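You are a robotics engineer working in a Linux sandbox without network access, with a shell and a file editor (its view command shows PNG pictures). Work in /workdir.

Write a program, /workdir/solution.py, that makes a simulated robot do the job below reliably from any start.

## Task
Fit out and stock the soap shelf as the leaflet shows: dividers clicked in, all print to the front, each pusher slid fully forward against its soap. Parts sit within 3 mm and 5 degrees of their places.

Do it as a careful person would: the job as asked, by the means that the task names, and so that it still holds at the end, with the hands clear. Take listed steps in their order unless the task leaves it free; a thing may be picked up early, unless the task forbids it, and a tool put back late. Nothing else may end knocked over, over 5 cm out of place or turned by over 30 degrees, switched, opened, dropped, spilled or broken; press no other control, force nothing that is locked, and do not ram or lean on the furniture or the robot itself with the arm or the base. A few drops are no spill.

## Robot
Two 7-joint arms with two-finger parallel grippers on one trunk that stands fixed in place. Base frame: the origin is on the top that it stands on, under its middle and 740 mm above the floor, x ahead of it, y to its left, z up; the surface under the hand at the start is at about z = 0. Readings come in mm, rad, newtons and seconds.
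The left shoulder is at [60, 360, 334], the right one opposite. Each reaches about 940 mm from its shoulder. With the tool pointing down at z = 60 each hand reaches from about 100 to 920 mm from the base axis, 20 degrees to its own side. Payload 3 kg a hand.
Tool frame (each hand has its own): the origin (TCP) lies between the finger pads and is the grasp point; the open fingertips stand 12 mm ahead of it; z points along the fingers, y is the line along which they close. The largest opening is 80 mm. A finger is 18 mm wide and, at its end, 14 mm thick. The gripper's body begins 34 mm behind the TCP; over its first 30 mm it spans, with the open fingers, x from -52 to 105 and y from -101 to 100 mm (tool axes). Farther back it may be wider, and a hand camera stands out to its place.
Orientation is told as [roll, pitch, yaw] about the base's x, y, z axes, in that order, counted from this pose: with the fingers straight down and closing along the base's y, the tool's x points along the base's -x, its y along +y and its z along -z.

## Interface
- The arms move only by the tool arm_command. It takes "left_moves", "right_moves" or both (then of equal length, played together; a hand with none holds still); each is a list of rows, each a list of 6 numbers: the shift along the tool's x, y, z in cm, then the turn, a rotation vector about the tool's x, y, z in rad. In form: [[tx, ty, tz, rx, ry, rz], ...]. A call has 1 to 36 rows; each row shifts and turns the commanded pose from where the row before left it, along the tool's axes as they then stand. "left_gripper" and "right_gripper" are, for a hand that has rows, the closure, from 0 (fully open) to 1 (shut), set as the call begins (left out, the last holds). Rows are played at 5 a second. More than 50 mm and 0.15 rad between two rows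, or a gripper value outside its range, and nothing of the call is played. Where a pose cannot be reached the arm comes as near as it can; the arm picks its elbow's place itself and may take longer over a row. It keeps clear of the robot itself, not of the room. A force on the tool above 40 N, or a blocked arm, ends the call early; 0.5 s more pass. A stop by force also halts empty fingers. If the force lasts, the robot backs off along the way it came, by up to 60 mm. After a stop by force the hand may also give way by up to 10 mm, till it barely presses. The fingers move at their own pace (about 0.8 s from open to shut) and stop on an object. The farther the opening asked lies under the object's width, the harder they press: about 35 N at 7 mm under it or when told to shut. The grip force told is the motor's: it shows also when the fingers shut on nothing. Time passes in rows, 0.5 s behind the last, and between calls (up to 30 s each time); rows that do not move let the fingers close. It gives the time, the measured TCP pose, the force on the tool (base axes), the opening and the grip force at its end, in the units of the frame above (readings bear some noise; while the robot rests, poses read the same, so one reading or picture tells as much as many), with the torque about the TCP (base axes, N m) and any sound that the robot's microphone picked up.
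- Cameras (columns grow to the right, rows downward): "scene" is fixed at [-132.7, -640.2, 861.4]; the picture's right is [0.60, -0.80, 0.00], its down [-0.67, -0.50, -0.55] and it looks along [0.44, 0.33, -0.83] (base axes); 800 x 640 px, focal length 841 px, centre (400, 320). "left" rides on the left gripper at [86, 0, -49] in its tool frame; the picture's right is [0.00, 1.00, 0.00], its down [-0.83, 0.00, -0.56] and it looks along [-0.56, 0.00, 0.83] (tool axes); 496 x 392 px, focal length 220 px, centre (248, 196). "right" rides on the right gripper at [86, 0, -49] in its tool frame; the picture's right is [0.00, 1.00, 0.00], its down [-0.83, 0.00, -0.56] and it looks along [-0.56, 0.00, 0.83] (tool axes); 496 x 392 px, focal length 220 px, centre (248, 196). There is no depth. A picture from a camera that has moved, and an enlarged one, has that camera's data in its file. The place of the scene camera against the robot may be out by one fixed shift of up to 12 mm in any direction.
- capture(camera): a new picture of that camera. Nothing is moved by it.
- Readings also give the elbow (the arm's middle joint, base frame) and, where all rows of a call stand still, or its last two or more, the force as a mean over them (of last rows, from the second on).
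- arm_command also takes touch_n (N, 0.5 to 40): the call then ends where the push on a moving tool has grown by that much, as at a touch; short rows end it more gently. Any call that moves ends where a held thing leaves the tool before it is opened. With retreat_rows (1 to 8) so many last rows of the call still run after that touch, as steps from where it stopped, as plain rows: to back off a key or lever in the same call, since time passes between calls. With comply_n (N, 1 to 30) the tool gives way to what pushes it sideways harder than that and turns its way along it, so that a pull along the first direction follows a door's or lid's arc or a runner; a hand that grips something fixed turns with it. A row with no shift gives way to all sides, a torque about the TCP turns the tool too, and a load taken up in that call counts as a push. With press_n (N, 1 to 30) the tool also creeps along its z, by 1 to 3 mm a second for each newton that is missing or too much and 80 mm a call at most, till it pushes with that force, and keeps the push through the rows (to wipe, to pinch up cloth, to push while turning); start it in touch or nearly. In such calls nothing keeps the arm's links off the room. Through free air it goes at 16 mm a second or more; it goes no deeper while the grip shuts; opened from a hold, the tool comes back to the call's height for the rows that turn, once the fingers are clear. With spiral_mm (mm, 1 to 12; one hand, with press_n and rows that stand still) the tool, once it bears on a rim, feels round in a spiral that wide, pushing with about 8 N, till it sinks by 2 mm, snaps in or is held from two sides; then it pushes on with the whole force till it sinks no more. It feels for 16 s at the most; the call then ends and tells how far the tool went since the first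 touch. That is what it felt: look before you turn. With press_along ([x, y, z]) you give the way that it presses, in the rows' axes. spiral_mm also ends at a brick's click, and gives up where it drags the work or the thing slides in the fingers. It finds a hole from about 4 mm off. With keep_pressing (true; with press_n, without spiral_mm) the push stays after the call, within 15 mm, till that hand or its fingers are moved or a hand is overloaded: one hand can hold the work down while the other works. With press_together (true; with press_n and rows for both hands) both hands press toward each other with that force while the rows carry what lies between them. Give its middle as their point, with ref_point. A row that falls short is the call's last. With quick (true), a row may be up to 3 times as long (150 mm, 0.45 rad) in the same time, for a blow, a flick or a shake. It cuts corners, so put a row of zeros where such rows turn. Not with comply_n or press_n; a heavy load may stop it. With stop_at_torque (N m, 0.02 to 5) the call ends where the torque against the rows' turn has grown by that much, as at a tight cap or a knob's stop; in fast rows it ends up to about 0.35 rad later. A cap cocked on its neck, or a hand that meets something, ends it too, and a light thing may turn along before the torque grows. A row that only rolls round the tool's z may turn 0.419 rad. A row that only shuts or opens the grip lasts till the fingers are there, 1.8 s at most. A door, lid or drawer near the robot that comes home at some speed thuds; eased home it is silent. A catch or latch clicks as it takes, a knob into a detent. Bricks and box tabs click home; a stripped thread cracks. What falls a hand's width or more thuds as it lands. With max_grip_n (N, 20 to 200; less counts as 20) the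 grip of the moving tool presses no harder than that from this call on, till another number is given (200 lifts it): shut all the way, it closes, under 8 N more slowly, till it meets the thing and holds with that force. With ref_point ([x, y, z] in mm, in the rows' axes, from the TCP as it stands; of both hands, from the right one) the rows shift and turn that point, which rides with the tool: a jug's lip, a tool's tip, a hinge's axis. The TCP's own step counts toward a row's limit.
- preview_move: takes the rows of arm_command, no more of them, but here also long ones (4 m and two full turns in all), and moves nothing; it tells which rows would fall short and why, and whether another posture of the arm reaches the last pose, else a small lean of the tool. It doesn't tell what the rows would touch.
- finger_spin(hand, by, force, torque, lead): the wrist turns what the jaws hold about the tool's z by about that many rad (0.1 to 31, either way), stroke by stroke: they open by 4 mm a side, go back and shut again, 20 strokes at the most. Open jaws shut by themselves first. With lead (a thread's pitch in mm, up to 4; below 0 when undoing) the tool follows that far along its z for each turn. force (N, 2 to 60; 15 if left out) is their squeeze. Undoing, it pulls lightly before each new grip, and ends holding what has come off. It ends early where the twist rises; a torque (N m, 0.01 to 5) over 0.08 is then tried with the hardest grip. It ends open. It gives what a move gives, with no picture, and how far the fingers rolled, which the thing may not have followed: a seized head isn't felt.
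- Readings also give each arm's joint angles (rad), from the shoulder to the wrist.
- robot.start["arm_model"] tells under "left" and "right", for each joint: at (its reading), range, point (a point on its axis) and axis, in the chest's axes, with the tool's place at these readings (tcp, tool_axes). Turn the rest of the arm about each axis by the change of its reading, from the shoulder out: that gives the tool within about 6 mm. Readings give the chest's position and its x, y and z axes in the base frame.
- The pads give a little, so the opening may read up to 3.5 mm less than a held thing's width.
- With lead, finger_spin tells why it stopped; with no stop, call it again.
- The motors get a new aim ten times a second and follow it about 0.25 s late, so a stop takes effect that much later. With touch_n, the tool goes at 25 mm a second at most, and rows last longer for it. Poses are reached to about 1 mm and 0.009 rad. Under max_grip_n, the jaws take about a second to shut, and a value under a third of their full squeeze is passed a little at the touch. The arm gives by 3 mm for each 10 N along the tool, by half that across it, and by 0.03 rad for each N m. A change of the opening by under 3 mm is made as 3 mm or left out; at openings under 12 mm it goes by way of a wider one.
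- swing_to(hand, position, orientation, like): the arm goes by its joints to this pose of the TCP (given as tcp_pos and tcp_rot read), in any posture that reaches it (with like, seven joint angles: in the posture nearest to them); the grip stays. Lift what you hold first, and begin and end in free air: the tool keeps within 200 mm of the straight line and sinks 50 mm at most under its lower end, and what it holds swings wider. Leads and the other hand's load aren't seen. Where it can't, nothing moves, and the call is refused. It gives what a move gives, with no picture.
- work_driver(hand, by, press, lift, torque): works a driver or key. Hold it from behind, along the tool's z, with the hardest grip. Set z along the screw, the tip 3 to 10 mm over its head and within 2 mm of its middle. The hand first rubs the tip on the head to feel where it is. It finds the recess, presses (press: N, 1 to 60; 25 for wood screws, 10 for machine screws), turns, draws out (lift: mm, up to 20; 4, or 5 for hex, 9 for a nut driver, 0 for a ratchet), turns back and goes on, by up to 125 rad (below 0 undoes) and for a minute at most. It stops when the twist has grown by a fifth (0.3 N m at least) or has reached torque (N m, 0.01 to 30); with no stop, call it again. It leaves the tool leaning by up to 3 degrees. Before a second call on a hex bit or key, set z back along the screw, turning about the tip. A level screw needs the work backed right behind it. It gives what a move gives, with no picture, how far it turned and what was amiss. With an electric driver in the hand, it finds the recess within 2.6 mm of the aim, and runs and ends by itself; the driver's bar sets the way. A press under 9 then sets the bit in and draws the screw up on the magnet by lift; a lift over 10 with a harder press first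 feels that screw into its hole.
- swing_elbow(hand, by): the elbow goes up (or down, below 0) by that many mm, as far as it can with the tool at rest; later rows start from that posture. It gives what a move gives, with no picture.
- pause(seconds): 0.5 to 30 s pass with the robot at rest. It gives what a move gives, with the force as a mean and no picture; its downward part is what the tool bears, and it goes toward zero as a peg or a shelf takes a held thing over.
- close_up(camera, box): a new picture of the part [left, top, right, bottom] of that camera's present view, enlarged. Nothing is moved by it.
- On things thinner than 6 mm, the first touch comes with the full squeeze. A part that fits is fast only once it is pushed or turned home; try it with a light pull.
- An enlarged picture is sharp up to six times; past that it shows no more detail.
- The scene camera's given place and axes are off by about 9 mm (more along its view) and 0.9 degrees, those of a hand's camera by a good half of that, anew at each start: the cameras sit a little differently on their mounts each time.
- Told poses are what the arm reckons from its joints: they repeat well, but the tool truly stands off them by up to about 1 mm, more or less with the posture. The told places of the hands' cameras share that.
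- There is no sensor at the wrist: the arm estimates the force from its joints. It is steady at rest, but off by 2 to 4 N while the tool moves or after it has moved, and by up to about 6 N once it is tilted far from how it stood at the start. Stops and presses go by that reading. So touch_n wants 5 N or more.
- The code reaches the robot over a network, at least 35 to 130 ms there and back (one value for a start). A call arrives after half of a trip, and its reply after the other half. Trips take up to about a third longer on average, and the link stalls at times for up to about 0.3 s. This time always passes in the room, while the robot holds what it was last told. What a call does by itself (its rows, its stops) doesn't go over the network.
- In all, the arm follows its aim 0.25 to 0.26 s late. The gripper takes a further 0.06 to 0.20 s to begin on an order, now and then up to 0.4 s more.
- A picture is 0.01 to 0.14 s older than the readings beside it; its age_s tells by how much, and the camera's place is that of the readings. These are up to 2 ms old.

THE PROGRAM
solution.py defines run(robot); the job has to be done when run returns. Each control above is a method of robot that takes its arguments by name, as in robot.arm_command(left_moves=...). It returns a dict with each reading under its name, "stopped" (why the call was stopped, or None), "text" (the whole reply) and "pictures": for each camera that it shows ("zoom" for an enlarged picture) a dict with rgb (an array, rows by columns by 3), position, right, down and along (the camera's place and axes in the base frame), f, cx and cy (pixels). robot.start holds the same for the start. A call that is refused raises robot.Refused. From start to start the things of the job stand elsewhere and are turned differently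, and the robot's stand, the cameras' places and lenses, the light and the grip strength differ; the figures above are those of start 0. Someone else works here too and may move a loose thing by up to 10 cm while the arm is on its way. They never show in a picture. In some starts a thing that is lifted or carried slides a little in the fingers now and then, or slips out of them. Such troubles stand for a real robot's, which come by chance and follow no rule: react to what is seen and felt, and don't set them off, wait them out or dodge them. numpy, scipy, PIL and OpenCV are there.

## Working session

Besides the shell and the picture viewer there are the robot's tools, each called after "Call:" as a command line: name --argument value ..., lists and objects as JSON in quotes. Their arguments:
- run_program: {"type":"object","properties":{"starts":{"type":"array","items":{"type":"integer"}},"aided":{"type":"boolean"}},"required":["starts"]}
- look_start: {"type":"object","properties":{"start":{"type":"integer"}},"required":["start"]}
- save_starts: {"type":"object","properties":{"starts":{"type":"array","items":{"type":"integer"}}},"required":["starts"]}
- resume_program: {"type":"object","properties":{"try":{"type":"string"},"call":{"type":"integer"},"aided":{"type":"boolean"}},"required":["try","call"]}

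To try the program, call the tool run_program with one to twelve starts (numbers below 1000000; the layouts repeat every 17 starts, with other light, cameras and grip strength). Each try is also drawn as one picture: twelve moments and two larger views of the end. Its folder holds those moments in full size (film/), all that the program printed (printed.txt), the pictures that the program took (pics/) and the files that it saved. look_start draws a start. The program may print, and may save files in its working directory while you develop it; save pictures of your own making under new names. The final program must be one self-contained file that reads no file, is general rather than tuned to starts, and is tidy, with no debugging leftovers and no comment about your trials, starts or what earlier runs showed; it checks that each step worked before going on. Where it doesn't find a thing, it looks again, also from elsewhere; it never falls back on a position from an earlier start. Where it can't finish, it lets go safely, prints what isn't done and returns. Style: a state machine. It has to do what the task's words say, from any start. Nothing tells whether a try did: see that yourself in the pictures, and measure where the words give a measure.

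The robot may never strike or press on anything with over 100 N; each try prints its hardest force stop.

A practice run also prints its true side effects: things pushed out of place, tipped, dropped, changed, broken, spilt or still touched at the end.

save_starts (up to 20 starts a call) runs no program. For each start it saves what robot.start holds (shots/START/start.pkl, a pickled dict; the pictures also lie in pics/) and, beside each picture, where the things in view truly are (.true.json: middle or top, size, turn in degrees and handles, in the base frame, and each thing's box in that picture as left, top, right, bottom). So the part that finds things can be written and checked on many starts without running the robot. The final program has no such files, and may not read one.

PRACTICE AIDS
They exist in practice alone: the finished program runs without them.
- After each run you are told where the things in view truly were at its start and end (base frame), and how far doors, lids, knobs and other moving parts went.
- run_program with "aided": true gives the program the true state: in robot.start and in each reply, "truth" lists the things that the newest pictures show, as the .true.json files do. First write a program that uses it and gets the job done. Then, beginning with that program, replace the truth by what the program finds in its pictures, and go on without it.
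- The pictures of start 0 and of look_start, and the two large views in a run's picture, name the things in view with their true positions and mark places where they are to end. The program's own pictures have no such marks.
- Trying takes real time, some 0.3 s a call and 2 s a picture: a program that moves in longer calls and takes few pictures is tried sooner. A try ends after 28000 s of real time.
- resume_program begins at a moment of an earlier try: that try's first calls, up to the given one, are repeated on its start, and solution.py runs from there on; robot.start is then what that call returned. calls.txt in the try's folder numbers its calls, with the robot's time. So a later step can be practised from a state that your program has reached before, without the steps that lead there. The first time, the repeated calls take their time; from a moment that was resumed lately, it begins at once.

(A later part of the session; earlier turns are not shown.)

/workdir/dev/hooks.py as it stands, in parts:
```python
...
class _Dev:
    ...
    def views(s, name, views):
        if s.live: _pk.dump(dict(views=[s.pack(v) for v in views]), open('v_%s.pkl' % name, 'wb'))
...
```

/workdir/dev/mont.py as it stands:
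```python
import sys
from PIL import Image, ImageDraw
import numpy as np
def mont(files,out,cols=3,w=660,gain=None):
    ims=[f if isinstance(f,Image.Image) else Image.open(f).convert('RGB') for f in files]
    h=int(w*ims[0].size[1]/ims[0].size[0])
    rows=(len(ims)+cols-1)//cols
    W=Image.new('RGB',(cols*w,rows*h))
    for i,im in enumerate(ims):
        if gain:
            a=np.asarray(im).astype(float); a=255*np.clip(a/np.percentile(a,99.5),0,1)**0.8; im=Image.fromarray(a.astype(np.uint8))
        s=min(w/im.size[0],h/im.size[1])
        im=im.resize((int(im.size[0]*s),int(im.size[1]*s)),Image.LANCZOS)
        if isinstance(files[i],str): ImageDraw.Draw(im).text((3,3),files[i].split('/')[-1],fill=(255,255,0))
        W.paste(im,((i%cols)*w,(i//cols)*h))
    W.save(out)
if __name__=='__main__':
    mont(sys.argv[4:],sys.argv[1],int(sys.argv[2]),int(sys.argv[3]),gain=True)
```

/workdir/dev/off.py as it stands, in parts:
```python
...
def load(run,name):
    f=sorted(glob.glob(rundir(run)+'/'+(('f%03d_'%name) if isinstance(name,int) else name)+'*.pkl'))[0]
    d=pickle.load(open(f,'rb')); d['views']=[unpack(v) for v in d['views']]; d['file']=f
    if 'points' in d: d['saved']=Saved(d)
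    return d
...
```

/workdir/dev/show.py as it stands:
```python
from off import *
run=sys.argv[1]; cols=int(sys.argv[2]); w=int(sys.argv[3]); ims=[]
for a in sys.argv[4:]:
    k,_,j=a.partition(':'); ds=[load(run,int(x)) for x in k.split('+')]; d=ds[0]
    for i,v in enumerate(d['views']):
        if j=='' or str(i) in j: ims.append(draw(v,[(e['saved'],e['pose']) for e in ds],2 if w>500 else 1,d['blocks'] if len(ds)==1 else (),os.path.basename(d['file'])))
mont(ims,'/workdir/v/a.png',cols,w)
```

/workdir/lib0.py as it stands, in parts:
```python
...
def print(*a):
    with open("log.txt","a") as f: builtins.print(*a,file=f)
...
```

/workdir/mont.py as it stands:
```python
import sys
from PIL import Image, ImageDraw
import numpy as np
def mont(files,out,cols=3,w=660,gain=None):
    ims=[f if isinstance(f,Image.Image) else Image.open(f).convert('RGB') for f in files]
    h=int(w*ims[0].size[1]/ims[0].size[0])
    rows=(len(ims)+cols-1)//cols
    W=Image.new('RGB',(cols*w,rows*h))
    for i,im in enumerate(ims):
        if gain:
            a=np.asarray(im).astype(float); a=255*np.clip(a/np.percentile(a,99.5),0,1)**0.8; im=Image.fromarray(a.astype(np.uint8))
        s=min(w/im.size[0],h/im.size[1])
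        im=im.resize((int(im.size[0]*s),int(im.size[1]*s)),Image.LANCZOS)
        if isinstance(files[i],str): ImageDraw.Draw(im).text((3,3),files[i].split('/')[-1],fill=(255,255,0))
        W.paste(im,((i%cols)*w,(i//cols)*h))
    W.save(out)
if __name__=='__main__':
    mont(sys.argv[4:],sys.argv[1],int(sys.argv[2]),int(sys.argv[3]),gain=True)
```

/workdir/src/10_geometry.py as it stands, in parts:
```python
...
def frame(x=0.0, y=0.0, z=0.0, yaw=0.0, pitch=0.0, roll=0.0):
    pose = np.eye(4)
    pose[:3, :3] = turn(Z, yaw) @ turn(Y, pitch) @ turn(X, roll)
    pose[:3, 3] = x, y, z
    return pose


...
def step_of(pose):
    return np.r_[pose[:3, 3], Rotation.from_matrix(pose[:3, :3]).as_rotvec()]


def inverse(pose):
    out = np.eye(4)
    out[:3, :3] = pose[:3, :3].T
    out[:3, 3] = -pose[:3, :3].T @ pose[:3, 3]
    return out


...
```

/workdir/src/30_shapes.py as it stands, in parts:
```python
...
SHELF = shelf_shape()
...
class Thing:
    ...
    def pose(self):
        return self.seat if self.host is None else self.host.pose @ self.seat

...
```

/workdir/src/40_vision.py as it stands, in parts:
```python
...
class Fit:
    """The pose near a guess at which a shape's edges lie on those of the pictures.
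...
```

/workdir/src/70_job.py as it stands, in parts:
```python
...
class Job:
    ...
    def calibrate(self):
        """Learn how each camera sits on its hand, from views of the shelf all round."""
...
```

```bash
cd /workdir && cut -c1-230 runs/013_start13/log.txt | sed -n '1,400p'
```

```text
== survey  t=0 real=0
    glide l [542.8 281.8 400. ] err [-0.4 -0.4 -0.4] [0. 0. 0.] F [ 0. -0. -1.] w 80.1  
    glide r [ 651.7 -179.1  400. ] err [ 0.  -0.2 -0.1] [0. 0. 0.] F [-1.  2.  0.] w 80.1  
    swing l [430. 100. 480.] [-0.68  0.02  1.16  1.66  0.27  2.    0.54] dq 0.44  
    swing r [ 430. -100.  480.] [-0.65  0.02  1.13  1.66  0.27  2.    0.54] dq 0.39  
   shelf 0.88 0.98 620
  found shelf (array([348.2,  48.9,   0. ]), -0.2)
   candidates [(0.53, 0.78, array([491., -97.])), (0.51, 0.35, array([ 687., -103.])), (0.44, 0.32, array([688., -68.])), (0.44, 0.49, array([ 486., -170.]))]
  found leaflet (array([491.2, -97.3,  13.8]), -3.3)
== calibrate  t=29 real=13
    swing l [386.  46. 261.] [ 0.57 -0.1   0.16  2.34  0.13  1.08 -1.05] dq 0.05  
    swing l [406.  46. 291.] [ 0.45 -0.04  0.22  2.19  0.18  1.27 -0.26] dq 0.12  
    swing l [424.  49. 325.] [0.33 0.02 0.28 2.03 0.24 1.46 0.54] dq 0.20  
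    swing l [386.  45. 262.] [ 0.65 -0.1   0.08  2.34  0.14  1.08 -0.06] dq 0.07  
   fit 001 calibrate sup 0.82 n 771 d [-7.47 -0.46 13.99] [ 3.8 31.5  0.9]
   fit 002 calibrate sup 0.78 n 907 d [ 0.13 -6.89 10.78] [ 1. 34. -4.]
   fit 003 calibrate sup 0.74 n 947 d [ 6.75 -0.52 10.63] [ 4.   9.9 -9.4]
   fit 004 calibrate sup 0.68 n 1017 d [-1.61 -0.57 11.5 ] [ 3.4 35.6 -1.3]
   fit 005 calibrate sup 0.75 n 902 d [-1.48  6.71 10.58] [10.4 21.9  2.2]
   fit 006 calibrate sup 0.73 n 939 d [ 7.15  4.94 11.75] [ 0.7  1.3 -1.1]
   fit 007 calibrate sup 0.97 n 757 d [0.11 0.08 4.09] [0.5 1.  1.3]
   fit 008 calibrate sup 0.94 n 873 d [ 1.36 -1.23  4.14] [-2.   0.3  1.3]
   fit 009 calibrate sup 0.87 n 938 d [2.12 0.03 3.09] [-1.4  0.4  0.9]
   fit 010 calibrate sup 0.97 n 1019 d [3.15 0.52 4.52] [ 1.9 -0.8  0.2]
   fit 011 calibrate sup 0.81 n 879 d [0.52 0.14 1.21] [-1.5  6.9  2.8]
   fit 012 calibrate sup 0.91 n 933 d [2.49 0.11 3.14] [-0.4 -0.9 -0.1]
calibrated left [ 2.52 -3.66 17.85 -5.49 -6.42 -1.53] [349.78  49.49  -0.31   0.     0.    -0.01] 0.38911990450527945
    swing r [334.  49. 213.] [-0.33  0.04  1.31  2.4  -0.05  0.74  1.02] dq 0.12  
    swing r [334.  49. 213.] [-0.27  0.03  1.25  2.39 -0.04  0.74  0.26] dq 0.07  
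    swing r [399.  55. 292.] [ 0.07  0.16  0.78  2.01  0.12  1.21 -0.11] dq 0.06  
    swing r [332.  49. 213.] [ 0.18  0.01  0.8   2.4  -0.01  0.74 -2.49] dq 0.11  
   fit 013 calibrate sup 0.91 n 863 d [-4.66 -0.23  4.1 ] [ 1.3  2.8 -2.7]
   fit 014 calibrate sup 0.97 n 909 d [ 0.23 -4.5   4.18] [-2.7 -0.7 -2.5]
   fit 015 calibrate sup 0.97 n 953 d [ 5.03 -1.05  4.57] [-3.8 -3.1 -2.3]
   fit 016 calibrate sup 0.93 n 1015 d [-2.23 -0.43  6.04] [-1.9 -2.  -2.3]
   fit 017 calibrate sup 0.97 n 888 d [-0.97  4.8   4.17] [ 1.6 -6.1 -3. ]
   fit 018 calibrate sup 0.98 n 947 d [4.44 2.5  4.31] [-0.7 -4.7 -2.6]
   fit 019 calibrate sup 0.93 n 849 d [-0.    0.16 -0.03] [-0.1  2.1  0.3]
   fit 020 calibrate sup 0.98 n 883 d [-0.14  0.06  0.04] [-2.9 -1.5  0.3]
   fit 021 calibrate sup 0.97 n 953 d [ 0.21 -0.2   0.28] [-2.2 -2.7  0.5]
   fit 022 calibrate sup 0.94 n 1015 d [ 0.13 -0.03  0.19] [-0.7 -0.5  0.6]
   fit 023 calibrate sup 0.97 n 868 d [-0.13 -0.11 -0.02] [ 2.1 -2.9 -0.1]
   fit 024 calibrate sup 0.98 n 946 d [0.01 0.11 0.01] [ 0.9 -3.2  0.2]
calibrated right [ 0.55  1.93  6.08  0.96  1.22 -3.91] [349.9   49.78  -0.14   0.     0.    -0.  ] 0.2525763542206004
== take_stock  t=108 real=37
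   candidates [(0.54, 0.74, array([491., -97.])), (0.52, 0.45, array([ 688., -118.])), (0.47, 0.36, array([700., -65.])), (0.43, 0.4, array([ 485., -178.]))]
  found leaflet (array([490.7, -97.3,  11.6]), -3.2)
   candidates [(0.27, 0.79, array([585., 293.])), (0.2, 0.56, array([597., 248.])), (0.2, 0.36, array([575., 292.]))]
  found stand (array([584.8, 292.6,   0. ]), 15.6)
   candidates [(0.59, 0.83, array([ 320., -173.])), (0.53, 0.83, array([ 320., -173.])), (0.53, 0.83, array([ 320., -173.]))]
  found rack (array([ 320.1, -172.7,    0. ]), 14.4)
   candidates [(0.46, 0.71, array([ 343., -347.])), (0.38, 0.71, array([ 343., -347.])), (0.33, 0.62, array([ 383., -340.]))]
  found holder (array([ 343.3, -346.7,    0. ]), 8.6)
   candidates [(0.68, 0.89, array([270., 407.])), (0.63, 0.67, array([ 56., 209.]))]
   facing rose soap 0.8 0.22
  found rose soap (array([269.5, 407.2,   0. ]), 57.8)
   candidates [(0.78, 0.84, array([241., 312.])), (0.66, 0.88, array([388., 245.]))]
   facing lemon soap 0.22 0.6
  found lemon soap (array([240.9, 312.4,  -0. ]), -152.4)
   candidates [(0.72, 0.95, array([432., 467.])), (0.54, 0.8, array([164., 220.]))]
   facing ocean soap 0.69 0.21
  found ocean soap (array([432.1, 466.6,  -0. ]), 50.6)
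   candidates [(0.63, 0.67, array([ 56., 209.])), (0.36, 0.37, array([ 30., 207.]))]
   facing rose soap 0.79 0.25
  found rose soap (array([ 56.3, 209.2,  -0. ]), -75.6)
   candidates [(0.66, 0.88, array([388., 245.])), (0.31, 0.36, array([255., 284.]))]
   facing lemon soap 0.65 0.25
  found lemon soap (array([388.3, 245.3,  -0. ]), -82.3)
   candidates [(0.54, 0.8, array([164., 220.])), (0.32, 0.43, array([170., 239.]))]
   facing ocean soap 0.28 0.61
  found ocean soap (array([163.9, 219.9,   0. ]), 161.6)
   tickets [[  0.   0. 146.]
 [191.   0.   0.]
 [  0. 159.   0.]] (2, 0, 1)
== next_step  t=108 real=47
== choose  t=108 real=47
  plan divider [ 333. -225.] divider left (180, 15, 0, 0) cost 1.7 0 [np.float64(121.00000063794882), np.float64(113.14431941561068)]
== approach  t=108 real=48
    swing l [567. 111. 305.] [ 0.42  0.08  0.04  2.05 -0.02  1.02 -1.15] dq 0.15  
   fit 025 rack sup 0.91 n 1191 d [1.74 0.56 2.15] [ 0.  -0.   0.8]
== grasp  t=129 real=51
    glide l [ 335. -224.   82.] err [-0.6  0.3 -0.7] [-3.  4. -6.] F [ 1. -1.  0.] w 17.4  
   fit 026 stored divider sup 0.74 n 330 d [-1.31  0.67  0.06] [ 1.2 12.   0. ]
    glide l [ 333.6 -223.7   73.1] err [ 0.1 -0.7 -0.1] [ 4. -1.  3.] F [ 1. -0.  1.] w 17.4  
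    glide l [ 333.6 -223.7   53.1] err [-1.   0.5 -0.8] [-3. -1. -5.] F [ 2. -1.  0.] w 17.4 {'touch_n': 7} 
   fit 027 open divider sup 0.65 n 240 d [-0.03 -0.24  0.1 ] [-0.5  0.5 -5.6]
   closed 2.2 [ 2.1 -0.7  0. ] [-0.9  0.5 -0.8]
   fit 028 shut divider sup 0.62 n 149 d [0.1  0.51 0.17] [ 7.9 -5.3 -5.1]
    glide l [ 332.7 -223.2   82.3] err [-0.1 -0.3  0. ] [0. 0. 0.] F [ 1. -1. -1.] w 2.2  
    glide l [ 333.6 -223.7  174.1] err [0.1 0.7 0.1] [-3. -1.  3.] F [ 0. -0. -0.] w 2.2  
   fit 029 held divider sup 0.84 n 138 d [0.46 0.16 0.3 ] [ 1.8 -2.9 -0.3]
     width 2.2
== carry  t=141 real=56
    swing l [453.  22. 327.] [ 1.42 -0.18 -0.61  2.3  -0.56  0.9  -1.74] dq 0.07  
== insert  t=146 real=58
   fit 030 shelf sup 0.95 n 884 d [-0.08 -0.38  1.05] [-0.3 -5.3 -1.2]
    glide l [349.2 148.4  86.1] err [0.7 0.1 0.7] [2. 0. 4.] F [2. 2. 0.] w 2.2  
   fit 031 shelf sup 0.99 n 1166 d [-0.68  0.07  0.83] [-1.1 -5.4 -0.7]
   fit 032 held divider sup 0.79 n 134 d [0.02 0.12 0.13] [ 2.1 -0.1  0.9]
     width 2.2
    glide l [348.6 148.6  82. ] err [-0.2  0.2 -0.3] [ 3.  0. -4.] F [ 2. -1. -1.] w 2.2  
    glide l [348.6 148.6  79.5] err [ 0.1  0.1 -0.1] [-6. -2. -4.] F [ 1. -0.  2.] w 2.2  
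    glide l [348.6 148.6  77.5] err [-0.  -0.1 -0.2] [ 3. -1.  5.] F [ 1.  0. -0.] w 2.2  
    glide l [348.7 148.5  59. ] err [-0.   0.1  2.5] [ 3.  1. -2.] F [1. 1. 1.] w 2.2 {'touch_n': 7} stopped in row 6 (left hand): the force on the tool changed by as much as was asked; the commanded pose now lies on the row's lin
   inserted divider [-0.09  0.2   0.54] stopped in row 6 (left hand): the force on the tool changed by as much as was asked; the commanded pose now lies on the row's line, as far along as the tool got [0.8 0.6 1.1]
    glide l [348.8 148.5  52. ] err [-0.6  0.3  8.4] [ 3.  1. -2.] F [2. 1. 0.] w 2.2 {'touch_n': 27} heard: snap | stopped in row 5 (left hand): the force on the tool changed by as much as was asked; the commanded pose now lies o
   pressed [-0.6   0.4  -0.56] heard: snap | stopped in row 5 (left hand): the force on the tool changed by as much as was asked; the commanded pose now lies on the row's line, as far along as the tool got
== release  t=156 real=63
    glide l [348.2 148.8  90.4] err [0.2 0.  0. ] [0. 0. 0.] F [ 2.  1. -1.] w 12.3  
    glide l [348.2 148.8 163.5] err [ 0.2  0.1 -0.2] [0. 0. 2.] F [ 1. -1. -1.] w 12.3  
   fit 033 shelf sup 0.98 n 767 d [0.79 0.34 0.65] [ 1.1 -4.3  0.1]
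   fit 034 placed divider sup 0.98 n 355 d [-0.23  0.17  4.06] [  3.8 -21.3  -3.2]
== next_step  t=161 real=64
== choose  t=161 real=64
  plan divider [ 326. -189.] divider left (0, 15, 0, 0) cost 0.8 0 [np.float64(121.0), np.float64(113.0)]
== approach  t=161 real=64
    swing l [436.  28. 289.] [ 1.48 -0.18 -0.68  2.38 -0.5   0.83 -0.22] dq 0.07  
   fit 035 rack sup 0.96 n 892 d [-0.53  0.39  1.92] [ 0.   0.  -2.1]
== grasp  t=171 real=67
    glide l [ 325.4 -188.9   82. ] err [ 0.3  0.6 -0.1] [-0.  2.  2.] F [ 1. -1. -1.] w 17.4  
   fit 036 stored divider sup 0.84 n 337 d [1.53 0.51 0.47] [10.5 -3.5  1.8]
    glide l [ 326.8 -188.    73.5] err [-0.3  0.1  0.4] [ 2. -7. -0.] F [ 3.  2. -1.] w 17.4  
    glide l [ 326.8 -188.    53.5] err [-0.3 -0.1  0.1] [-0.  2. -0.] F [ 1.  1. -0.] w 17.4 {'touch_n': 7} 
   fit 037 open divider sup 0.96 n 210 d [-0.2  -0.62  0.98] [ 2.6 -2.2 -0.8]
   closed 2.2 [ 1.4  0.6 -0.3] [-0.3 -0.1  0.1]
   fit 038 shut divider sup 0.89 n 135 d [-0.4  -0.19  0.57] [-4.2 10.9 -4. ]
    glide l [ 326.5 -188.1   83.6] err [ 0.  -0.1  0. ] [0. 0. 0.] F [ 1.  0. -1.] w 2.2  
    glide l [ 326.8 -188.   174.5] err [ 0.3  0.1 -0.4] [ 1.  2. -0.] F [ 2. -1. -1.] w 2.2  
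   fit 039 held divider sup 0.68 n 136 d [-0.15 -0.19  0.1 ] [ 2.3 -0.  -4.2]
     width 2.2
== carry  t=183 real=71
    swing l [350.  83. 174.] [ 0.81 -0.15 -0.05  2.71 -0.01  0.58  0.76] dq 0.05  
== insert  t=185 real=72
   fit 040 shelf sup 0.94 n 380 d [-0.18 -0.44 -0.05] [-0.6  0.6  1.4]
    glide l [349.7  82.4  86.1] err [-0.5 -0.3  0.4] [ 3. -3.  0.] F [ 2. -1. -1.] w 2.2  
   fit 041 shelf sup 0.94 n 428 d [0.6  0.09 0.55] [ 0.9  3.1 -0.5]
   fit 042 held divider sup 0.86 n 138 d [-0.1  -0.21  0.29] [-0.5  1.1 -2.6]
     width 2.2
    glide l [350.5  82.4  82.7] err [ 0.3 -0.1 -0.1] [-1.  3.  1.] F [ 3. -0. -0.] w 2.2  
    glide l [350.5  82.4  80.2] err [ 0.6 -0.2  0.4] [-1.  3.  1.] F [ 0. -2. -1.] w 2.2  
    glide l [350.5  82.4  78.2] err [-0.4 -0.4 -0.1] [-1.  3.  1.] F [ 1.  0. -1.] w 2.2  
    glide l [350.4  82.4  59.7] err [ 0.4  0.5 13.8] [ 1. -3.  1.] F [1. 1. 0.] w 2.2 {'touch_n': 7} stopped in row 4 (left hand): the force on the tool changed by as much as was asked; the commanded pose now lies on the row's lin
   inserted divider [ 0.49  0.56 11.79] stopped in row 4 (left hand): the force on the tool changed by as much as was asked; the commanded pose now lies on the row's line, as far along as the tool got [1.4 0.8 0.3]
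    glide l [350.4  82.4  52.7] err [0.4 0.5 9. ] [-3. -2. -3.] F [ 2.  5. 24.] w 2.4 {'touch_n': 27} 
   pressed [ 0.48  0.35 -0.01] heard: snap
== release  t=196 real=77
    glide l [350.7  83.1  91.7] err [-0.6 -0.5 -9.5] [0. 0. 0.] F [ 0. -1. -1.] w 12.3  
    glide l [350.7  83.1 164.7] err [-0.4  0.5 -0.1] [0. 0. 0.] F [ 3.  1. -2.] w 12.3  
   fit 043 shelf sup 0.96 n 375 d [-0.95  0.04  0.25] [-0.2  0.9  1.3]
   fit 044 placed divider sup 0.89 n 339 d [-0.05  0.29  2.91] [-1.1 12.4 -0.5]
== next_step  t=202 real=79
== choose  t=202 real=79
  plan divider [ 317. -154.] divider left (0, 15, 0, 0) cost 0.8 0 [np.float64(121.0), np.float64(113.0)]
== approach  t=202 real=79
   fit 045 rack sup 0.97 n 605 d [-0.24  0.07  1.73] [0.  0.  0.5]
== grasp  t=207 real=80
    glide l [ 316.3 -154.    82. ] err [0.3 0.5 0. ] [-5. -1.  0.] F [ 1. -1. -0.] w 17.4  
   fit 046 stored divider sup 0.90 n 339 d [1.78 0.16 0.51] [ 8.1  0.1 -1.6]
    glide l [ 318.  -153.4   73.5] err [-0.2 -0.1 -0. ] [-5. -1.  2.] F [ 1. -0.  1.] w 17.4  
    glide l [ 318.  -153.4   53.5] err [ 0.1 -0.6 -0.3] [3. 1. 2.] F [2. 1. 0.] w 17.4 {'touch_n': 7} 
   fit 047 open divider sup 0.92 n 232 d [-0.54 -0.58  0.88] [-5.  -3.6  3.5]
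   closed 2.2 [2.2 0.6 0.1] [ 0.1 -0.6 -0.3]
   fit 048 shut divider sup 0.89 n 133 d [-0.8  -0.13  0.48] [ 6.   9.7 -2.9]
    glide l [ 318.1 -154.    83.2] err [0.6 0.6 0.6] [0. 0. 0.] F [ 1. -0. -3.] w 2.2  
    glide l [ 318.  -153.4  174.5] err [ 0.2 -0.7 -0.8] [3. 1. 2.] F [ 2.  2. -2.] w 2.2  
   fit 049 held divider sup 0.66 n 134 d [ 0.08 -0.22  0.06] [ 1.8 -0.8 -4.9]
     width 2.2
== carry  t=218 real=85
== insert  t=220 real=86
   fit 050 shelf sup 0.96 n 358 d [0.35 0.42 0.39] [ 0.3  1.1 -0.3]
    glide l [349.6  16.9  86.1] err [ 0.4 -0.6 -0.6] [ 2.  1. -0.] F [ 1. -1.  0.] w 2.2  
   fit 051 shelf sup 0.89 n 378 d [ 0.41 -0.19  0.6 ] [0.6 3.2 0.2]
   fit 052 held divider sup 0.90 n 137 d [-0.49 -0.24  0.17] [ 2.9  1.6 -4.5]
     width 2.2
    glide l [350.2  16.7  82.3] err [-0.1 -0.6  0.1] [ 1. -1. -0.] F [ 3.  0. -1.] w 2.2  
    glide l [350.2  16.7  79.8] err [-0.2  0.7  0.1] [-8. -3. -0.] F [ 2.  1. -1.] w 2.2  
    glide l [350.2  16.7  77.8] err [-0.1 -0.5  0.3] [ 1. -1. -1.] F [ 3.  1. -1.] w 2.2  
    glide l [350.2  16.7  59.3] err [0.8 0.1 2.2] [-1. -1. -1.] F [ 3. -0. -1.] w 2.2 {'touch_n': 7} heard: snap | stopped in row 6 (left hand): the force on the tool changed by as much as was asked; the commanded pose now lies on
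   inserted divider [0.9  0.07 0.23] stopped in row 6 (left hand): the force on the tool changed by as much as was asked; the commanded pose now lies on the row's line, as far along as the tool got [ 2.8 -0.5 -1. ]
    glide l [350.1  16.7  52.3] err [ 0.9 -0.   9.1] [-3. -1. -0.] F [-1.  6. 21.] w 2.2 {'touch_n': 27} 
   pressed [ 0.9  -0.13  0.13] 
== release  t=231 real=90
    glide l [351.   16.8  91.4] err [-1.4  0.  -7.9] [0. 0. 0.] F [ 1. -0. -2.] w 12.3  
    glide l [351.   16.8 164.4] err [ 0.3 -0.2  0. ] [0. 0. 0.] F [ 3. -1.  0.] w 12.3  
   fit 053 shelf sup 0.97 n 360 d [-0.87  0.05  0.26] [-1.   1.9 -1.1]
   fit 054 placed divider sup 0.97 n 345 d [-0.1   0.14  3.17] [ 0.4 10.3 -2.2]
== next_step  t=237 real=92
== choose  t=237 real=92
  plan divider [ 307. -119.] divider left (0, 21, 0, 0) cost 0.0 0 [np.float64(121.0), np.float64(113.0)]
== approach  t=237 real=92
    swing l [ 307. -119.  168.] [ 1.07  0.22  0.02  2.26 -0.01  0.67  1.35] dq 0.07  
   fit 055 rack sup 0.97 n 315 d [ 1.26 -0.04  0.23] [ 0. -0.  0.]
== grasp  t=241 real=93
    glide l [ 308.6 -118.8   82. ] err [0.5 0.3 0.1] [ 0.  0. -2.] F [1. 0. 1.] w 17.4  
   fit 056 stored divider sup 0.83 n 327 d [0.53 0.28 0.33] [10.5 -5.4  0.3]
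    glide l [ 309.1 -118.4   73.3] err [ 0.  -0.2  0.1] [ 0.  0. -2.] F [-0.  2.  1.] w 17.4  
    glide l [ 309.1 -118.4   47.3] err [ 0.2 -0.2  0.1] [ 0.  0. -2.] F [ 2. -0. -0.] w 17.4 {'touch_n': 7} 
   fit 057 open divider sup 0.98 n 174 d [-0.04 -0.26  0.85] [ 4.9 -0.6  0.2]
   closed 2.6 [2.4 1.1 0. ] [ 0.2 -0.2  0.1]
   fit 058 shut divider sup 0.57 n 138 d [-0.07 -0.07  0.13] [ -0.9  -0.  -12.9]
    glide l [ 309.3 -118.6   77.4] err [-0.8  0.4 -0.4] [0. 0. 0.] F [ 1.  1. -1.] w 2.6  
    glide l [ 309.1 -118.4  168.3] err [-0.2 -0.6  0.2] [-2. -3. -2.] F [ 2. -0. -0.] w 2.6  
   fit 059 held divider sup 0.54 n 127 d [-0.32 -0.16  0.15] [ 2.   1.1 -0.3]
     width 2.6
== carry  t=252 real=98
== insert  t=255 real=99
   fit 060 shelf sup 0.88 n 230 d [0.58 0.19 0.32] [-0.7  1.1 -1.5]
    glide l [349.4 -49.   80.5] err [-0.1 -0.3  0.6] [-4. -1. -3.] F [ 2.  1. -1.] w 2.6  
   fit 061 shelf sup 0.93 n 170 d [ 0.49 -0.41  0.88] [-0.5  0.8  0.6]
   fit 062 held divider sup 0.88 n 125 d [-0.32 -0.22  0.51] [ 2.6  2.3 -2.1]
     width 2.6
    glide l [349.9 -49.4  77. ] err [-0.1  0.4 -0.7] [-5. -1. -3.] F [2. 2. 0.] w 2.6  
    glide l [349.9 -49.4  74.5] err [ 0.6 -0.7  0.2] [4. 1. 5.] F [1. 0. 0.] w 2.6  
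    glide l [349.9 -49.4  72.5] err [-0.4 -0.1 -0. ] [ 4.  1. -4.] F [ 4. -0.  0.] w 2.6  
    glide l [349.9 -49.4  54. ] err [ 0.1  0.2 14. ] [ 2. -3.  1.] F [ 2. -1. -0.] w 2.6 {'touch_n': 7} stopped in row 4 (left hand): the force on the tool changed by as much as was asked; the commanded pose now lies on the row's 
   inserted divider [ 0.21  0.3  12.  ] stopped in row 4 (left hand): the force on the tool changed by as much as was asked; the commanded pose now lies on the row's line, as far along as the tool got [ 1.9 -0.7 -0.1]
    glide l [349.9 -49.4  47. ] err [0.7 0.1 8.7] [-2. -1.  2.] F [-1.  8. 23.] w 2.6 {'touch_n': 27} 
   pressed [ 0.73  0.04 -0.3 ] heard: snap
== release  t=266 real=104
    glide l [350.5 -49.2  85.7] err [-1.   0.5 -9.6] [0. 0. 0.] F [ 1. -1. -0.] w 12.5  
    glide l [350.5 -49.2 158.7] err [0.4 0.1 0.5] [-5.  5.  0.] F [ 1.  0. -1.] w 12.5  
   fit 063 shelf sup 0.93 n 228 d [-1.06  0.32  0.21] [ 0.1  1.1 -1.3]
   fit 064 placed divider sup 0.98 n 345 d [-0.08 -0.08  3.01] [-3.3  9.  -0.2]
== next_step  t=273 real=106
== choose  t=273 real=106
  plan front stop [ 363. -344.] front stop left (90, 15, 0, 0) cost 2.1 0 [np.float64(121.00000011235609), np.float64(113.0)]
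== approach  t=273 real=106
    swing l [ 368. -121.  167.] [ 0.93  0.3   0.07  2.14 -0.02  0.71  0.08] dq 0.05  
   fit 065 holder sup 0.86 n 1152 d [1.82 2.   1.25] [-0.   0.  13.8]
== grasp  t=285 real=109
    glide l [ 364.5 -341.2   76. ] err [ 0.2 -0.4 -0.1] [-5.  1.  3.] F [ 0.  1. -2.] w 16.5  
   fit 066 stored front stop sup 0.95 n 205 d [-0.34  2.17  0.55] [-4.8  0.3 -0.7]
    glide l [ 363.8 -339.1   67.6] err [-0.2 -0.4 -0.2] [ 3.  2. -5.] F [ 0. -0.  0.] w 16.5  
    glide l [ 363.8 -339.1   47.6] err [-0.3  0.6  0.1] [-1. -4.  1.] F [1. 0. 0.] w 16.5 {'touch_n': 7} 
   fit 067 open front stop sup 0.89 n 204 d [-0.11 -0.19  0.6 ] [-7.1  1.8 -2.4]
   closed 2.6 [ 1.4 -0.1  0.4] [-0.3  0.6  0.2]
   fit 068 shut front stop sup 0.86 n 176 d [ 0.32 -0.22  0.46] [ -0.9   1.7 -15.8]
    glide l [ 363.5 -338.5   77.8] err [-0.3 -0.2 -0.1] [0. 0. 0.] F [ 0.  0. -0.] w 2.6  
    glide l [ 363.8 -339.1  168.6] err [0.2 0.5 0.2] [-1. -4.  1.] F [ 1. -1. -2.] w 2.6  
   fit 069 held front stop sup 0.89 n 259 d [ 0.32 -0.26  0.24] [  1.1   1.1 -12.5]
     width 2.6
== carry  t=297 real=113
refused it found no way there; nothing moved [-1.    1.43  1.89  2.61 -1.17  1.49 -3.05] [-1.08  1.47  1.73  2.83 -1.39  1.52 -2.96]
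== insert  t=316 real=121
   fit 070 shelf sup 0.92 n 443 d [-1.1  -0.64  0.79] [-1.2  1.1 -1.7]
    glide l [271.6 116.8  81. ] err [-0.6 -0.4 -0.1] [-2.  6.  1.] F [ 1. -1. -0.] w 2.6  
   fit 071 shelf sup 0.93 n 481 d [-0.18  0.56  0.35] [-1.8  0.6 -1.4]
   fit 072 held front stop sup 0.59 n 232 d [ 0.26 -0.02  0.25] [-0.  11.5 -4.6]
     width 2.6
    glide l [271.5 117.5  76.5] err [ 0.3 -0.6 -0.3] [-0. -3.  0.] F [ 2. -1. -3.] w 2.6  
    glide l [271.5 117.5  74. ] err [0.1 0.8 0.3] [-0. -3.  0.] F [ 2. -1. -1.] w 2.6  
    glide l [271.5 117.5  72. ] err [ 0.3 -0.4 -0.5] [-1.  6.  0.] F [-0. -0. -2.] w 2.6  
    glide l [271.5 117.4  53.5] err [-0.2 -0.1 16. ] [1. 6. 0.] F [0. 1. 0.] w 2.6 {'touch_n': 7} stopped in row 2 (left hand): the force on the tool changed by as much as was asked; the commanded pose now lies on the row's line, 
   inserted front stop [-0.46 -0.15 13.98] stopped in row 2 (left hand): the force on the tool changed by as much as was asked; the commanded pose now lies on the row's line, as far along as the tool got [0.5 0.9 0.3]
```

View /workdir/runs/013_start13/film.png

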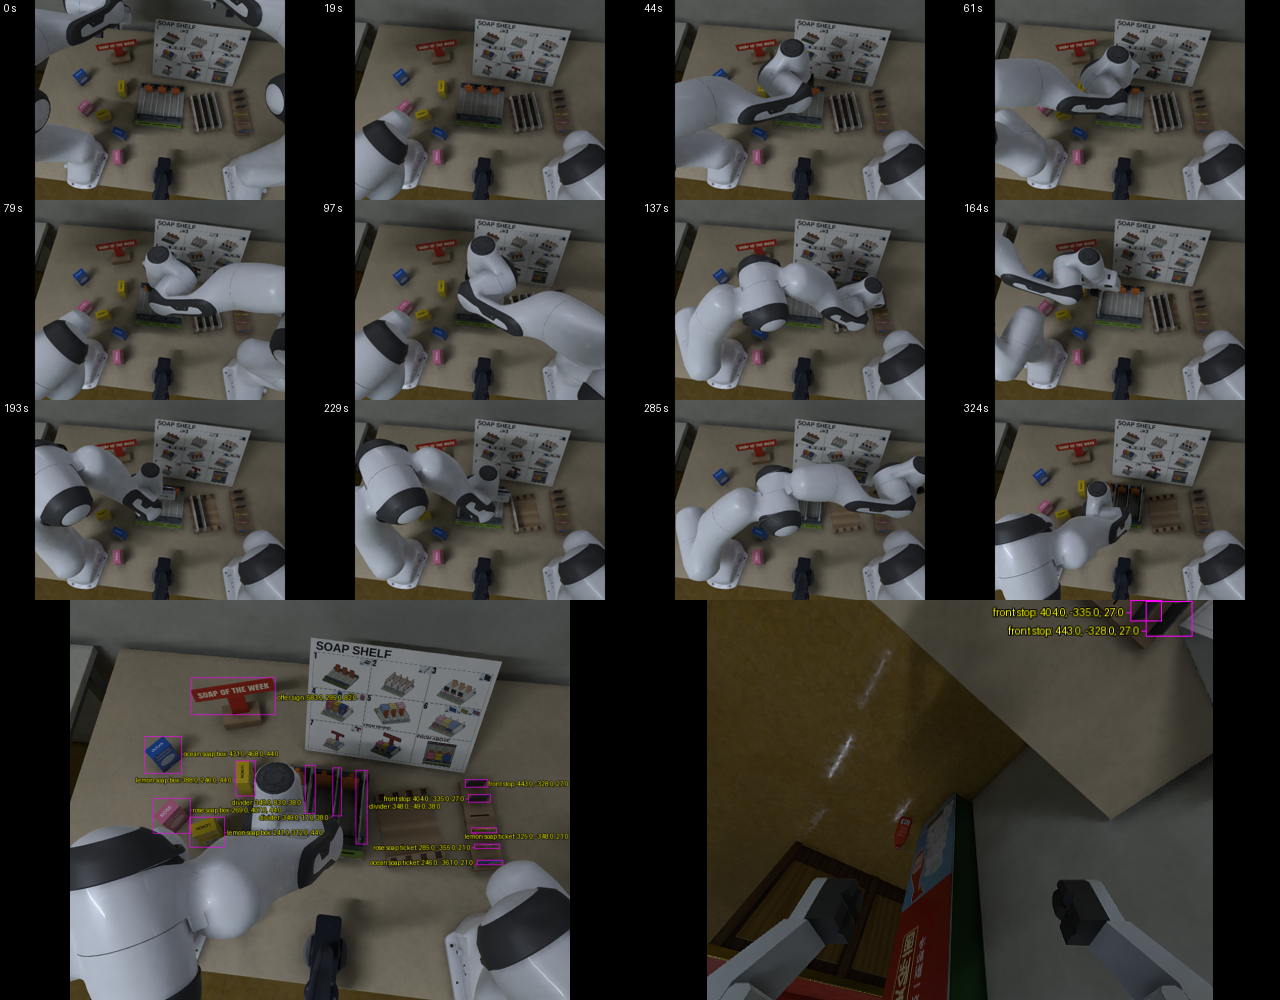

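```bash
cd /workdir/dev && cat > t12.py <<'EOF'
from off import *
run='013'
for ks in (range(7,13),range(19,25)):
    ds=[load(run,k) for k in ks]; views=[d['views'][0] for d in ds]
    cam=views[0].camera
    for v in views: v.camera=cam
    cam.mount=cam.drawn.copy(); shelf=frame(348.2,48.9,0,np.radians(-.2))
    for it,spread in enumerate([(25, 25, 10, 0.02, 0.02, 0.04)]+[(3, 3, 2, 0.005, 0.005, 0.01)]*5):
        fits=[Fit([v],SHELF,shelf,spread,ds[0]['blocks']) for v in views]
        marks=[m for f in fits if f.support>0.7 for m in f.marks]
        shelf,rest=calibrate(cam,shelf,marks)
        print(it,[round(f.support,2) for f in fits],step_of(inverse(cam.drawn)@cam.mount)*(1,1,1,1e3,1e3,1e3),step_of(shelf)[:3],round(rest,2))
    print([f.change.round(3)*(1,1,1,1e3,1e3,1e3) for f in fits])
    if ks[0]==7:
        for k in (65,66,67,68,69,70,71,72):
            d=load(run,k)
            for v in d['views']: v.camera=cam
            f=Fit(d['views'],d['saved'],d['guess'],d['spread'],d['blocks'],d['pivot'])
            print(k,os.path.basename(d['file']),round(f.support,2),f.pose[:3,3],'was',d['pose'][:3,3])
EOF
python3 t12.py; python3 show.py 013 3 500 66 67 68 69 72 71
```

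```text
0 [np.float64(0.75), np.float64(0.72), np.float64(0.74), np.float64(0.68), np.float64(0.75), np.float64(0.72)] [  2.12  -3.56  13.49 -10.51  -3.81  -5.39] [348.37  49.18   0.07] 0.52
1 [np.float64(0.97), np.float64(0.94), np.float64(0.87), np.float64(0.97), np.float64(0.8), np.float64(0.91)] [ 2.51 -3.7  17.89 -5.57 -6.29 -2.06] [349.8   49.51  -0.3 ] 0.38
2 [np.float64(0.97), np.float64(0.96), np.float64(0.99), np.float64(0.97), np.float64(0.98), np.float64(0.98)] [ 2.41 -3.94 18.8  -6.13 -5.2  -5.56] [350.19  49.62  -0.24] 0.32
3 [np.float64(0.97), np.float64(0.96), np.float64(0.99), np.float64(0.97), np.float64(0.99), np.float64(0.98)] [ 2.42 -3.94 18.8  -6.12 -5.21 -5.58] [350.19  49.62  -0.24] 0.32
4 [np.float64(0.97), np.float64(0.95), np.float64(0.99), np.float64(0.97), np.float64(0.99), np.float64(0.98)] [ 2.42 -3.94 18.8  -6.12 -5.22 -5.58] [350.19  49.62  -0.24] 0.32
5 [np.float64(0.97), np.float64(0.96), np.float64(0.99), np.float64(0.97), np.float64(0.99), np.float64(0.98)] [ 2.42 -3.94 18.8  -6.12 -5.21 -5.59] [350.19  49.62  -0.24] 0.32
[array([-0.1 , -0.09, -0.3 , -1.  ,  4.  ,  0.  ]), array([-0.2 ,  0.22, -0.23, -6.  , -1.  , -0.  ]), array([ 0.03,  0.14,  0.09, -2.  , -3.  ,  1.  ]), array([ 0.12,  0.02, -0.03,  0.  ,  1.  , -0.  ]), array([-0.14, -0.14,  0.2 ,  5.  , -3.  ,  0.  ]), array([ 0.2 ,  0.03,  0.1 ,  3.  , -4.  , -1.  ])]
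65 f065_holder.pkl 0.87 [ 344.73 -344.14    0.38] was [ 344.77 -344.5     1.25]
66 f066_stored_front_stop.pkl 0.97 [ 363.71 -340.3     4.51] was [ 363.81 -339.14    4.55]
67 f067_open_front_stop.pkl 0.89 [ 363.66 -340.39    4.59] was [ 363.71 -339.66    5.16]
68 f068_shut_front_stop.pkl 0.85 [ 364.   -339.93    4.42] was [ 364.06 -339.36    5.02]
69 f069_held_front_stop.pkl 0.91 [ 364.46 -339.5   125.36] was [ 364.58 -339.41  125.79]
70 f070_shelf.pkl 0.92 [348.51  49.99   0.05] was [348.18  49.27   0.79]
71 f071_shelf.pkl 0.93 [348.2   50.43  -0.48] was [348.01  49.83   0.35]
72 f072_held_front_stop.pkl 0.6 [270.91 115.33  37.2 ] was [270.45 115.57  37.91]
0 [np.float64(0.91), np.float64(0.97), np.float64(0.97), np.float64(0.93), np.float64(0.97), np.float64(0.98)] [ 0.56  1.94  6.07  1.    1.25 -4.11] [349.89  49.78  -0.15] 0.25
1 [np.float64(0.93), np.float64(0.98), np.float64(0.97), np.float64(0.93), np.float64(0.97), np.float64(0.98)] [ 0.55  1.93  6.09  0.98  1.26 -4.  ] [349.9   49.78  -0.14] 0.25
2 [np.float64(0.93), np.float64(0.98), np.float64(0.97), np.float64(0.93), np.float64(0.97), np.float64(0.97)] [ 0.55  1.93  6.09  0.97  1.26 -3.93] [349.9   49.78  -0.14] 0.25
3 [np.float64(0.93), np.float64(0.98), np.float64(0.97), np.float64(0.93), np.float64(0.97), np.float64(0.97)] [ 0.54  1.93  6.09  0.97  1.27 -3.93] [349.9   49.78  -0.14] 0.25
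4 [np.float64(0.93), np.float64(0.98), np.float64(0.97), np.float64(0.93), np.float64(0.97), np.float64(0.97)] [ 0.54  1.93  6.09  0.97  1.27 -3.93] [349.9   49.78  -0.14] 0.25
5 [np.float64(0.93), np.float64(0.98), np.float64(0.97), np.float64(0.93), np.float64(0.97), np.float64(0.98)] [ 0.55  1.93  6.09  0.97  1.27 -3.99] [349.9   49.78  -0.14] 0.25
[array([-0.01,  0.15, -0.06, -0.  ,  2.  ,  0.  ]), array([-0.14,  0.07,  0.02, -3.  , -1.  ,  0.  ]), array([ 0.2 , -0.19,  0.26, -2.  , -3.  ,  0.  ]), array([ 0.12, -0.03,  0.17, -1.  , -1.  ,  1.  ]), array([-0.14, -0.12, -0.04,  2.  , -3.  , -0.  ]), array([-0.01,  0.1 , -0.01,  1.  , -3.  ,  0.  ])]
```

View /workdir/v/a.png

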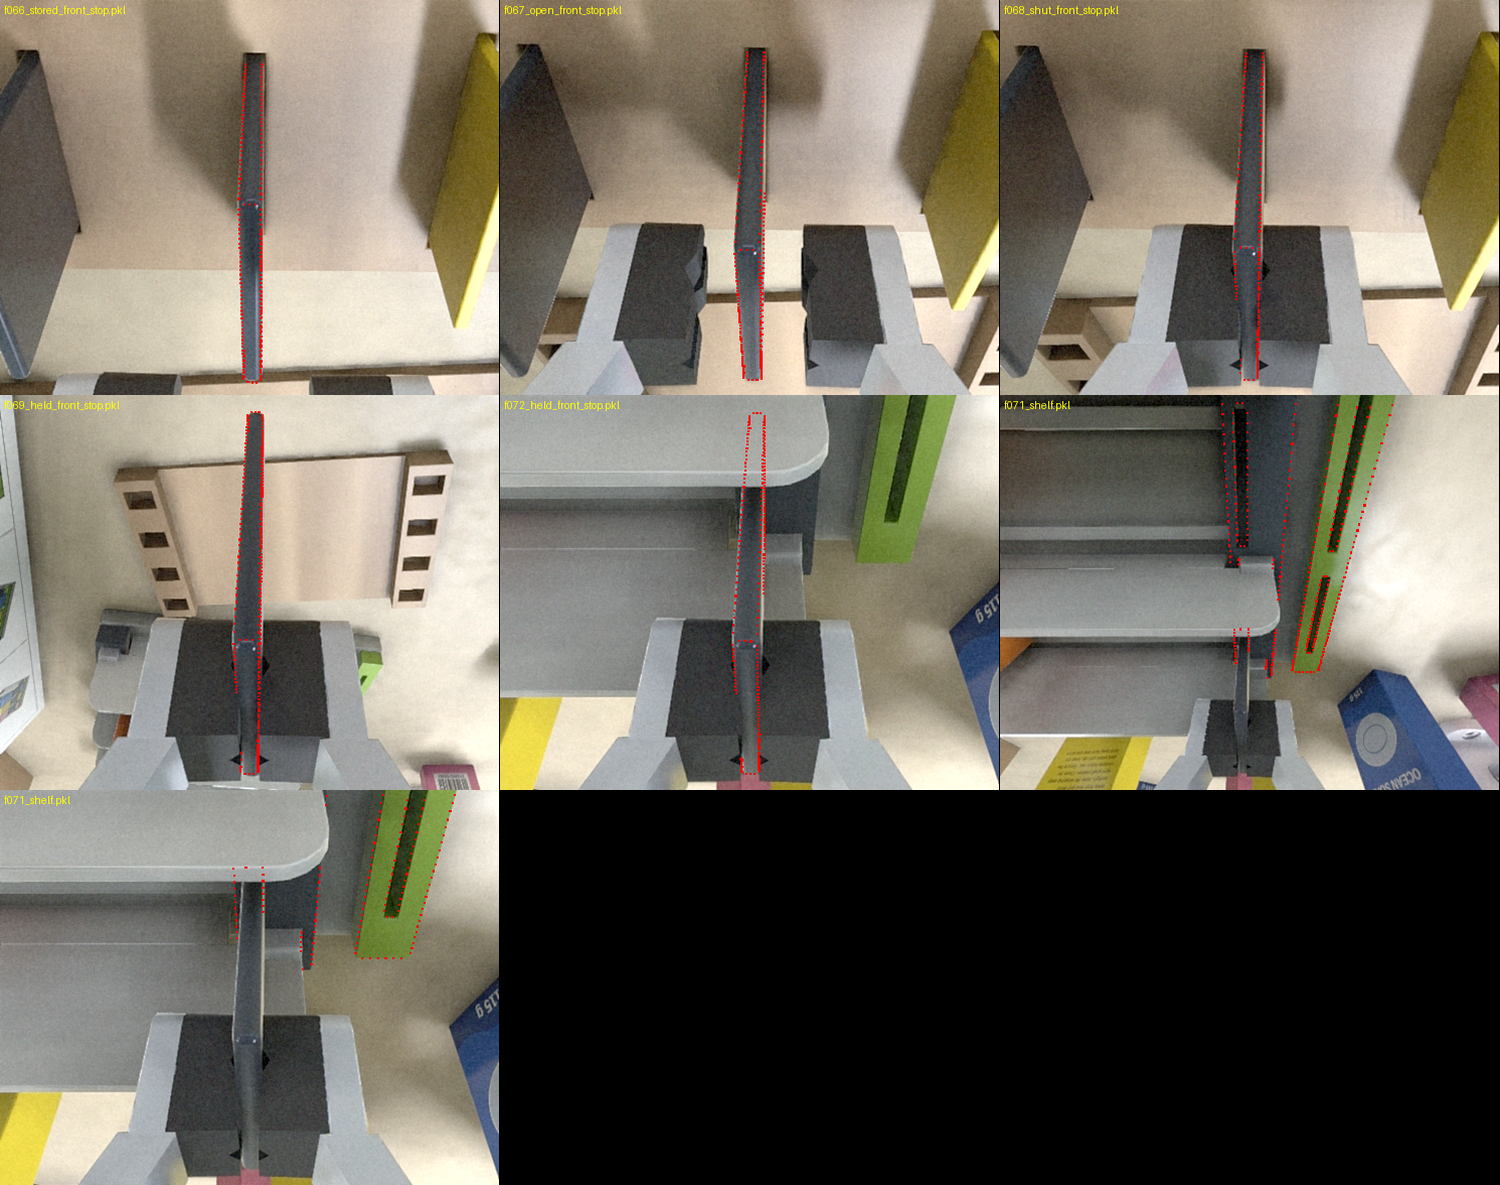

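```bash
cd /workdir && ls runs/013_start13 | head -30; head -12 runs/013_start13/calls.txt | cut -c1-200; tail -12 runs/013_start13/calls.txt | cut -c1-200; du -sh runs/013_start13 runs; df -h . | tail -1; cat runs/013_start13/pics/000_scene.json
```

```text
calls.txt
f007_calibrate.pkl
f008_calibrate.pkl
f009_calibrate.pkl
f010_calibrate.pkl
f011_calibrate.pkl
f012_calibrate.pkl
f019_calibrate.pkl
f020_calibrate.pkl
f021_calibrate.pkl
f022_calibrate.pkl
f023_calibrate.pkl
f024_calibrate.pkl
f025_rack.pkl
f026_stored_divider.pkl
f027_open_divider.pkl
f028_shut_divider.pkl
f029_held_divider.pkl
f030_shelf.pkl
f031_shelf.pkl
f032_held_divider.pkl
f033_shelf.pkl
f034_placed_divider.pkl
f035_rack.pkl
f036_stored_divider.pkl
f037_open_divider.pkl
f038_shut_divider.pkl
f039_held_divider.pkl
f040_shelf.pkl
f041_shelf.pkl
1 1.6 s arm_command
2 2.8 s arm_command
3 4.6 s swing_to
4 6.3 s swing_to
5 8.8 s swing_to
6 10.5 s swing_to
7 12.4 s swing_to
8 12.5 s close_up
9 12.7 s close_up
10 12.8 s close_up
11 12.9 s close_up
12 14.5 s swing_to
222 310.0 s swing_to
223 312.4 s swing_to
224 314.4 s swing_to
225 315.8 s swing_to
226 315.9 s close_up
227 318.2 s arm_command
228 318.3 s capture
229 318.4 s close_up
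230 319.9 s arm_command
231 321.1 s arm_command
232 322.3 s arm_command
233 323.4 s arm_command
74M	runs/013_start13
654M	runs
/dev/vda        252G  2.2G   79G   3% /
{"position": [-34.6, -2.4, 1079.4], "right": [0.1091, -0.994, 0.0], "down": [-0.9331, -0.1024, -0.3447], "along": [0.3426, 0.0376, -0.9387], "f": 729.1, "cx": 400.0, "cy": 320.0, "age_s": 0.031}
```

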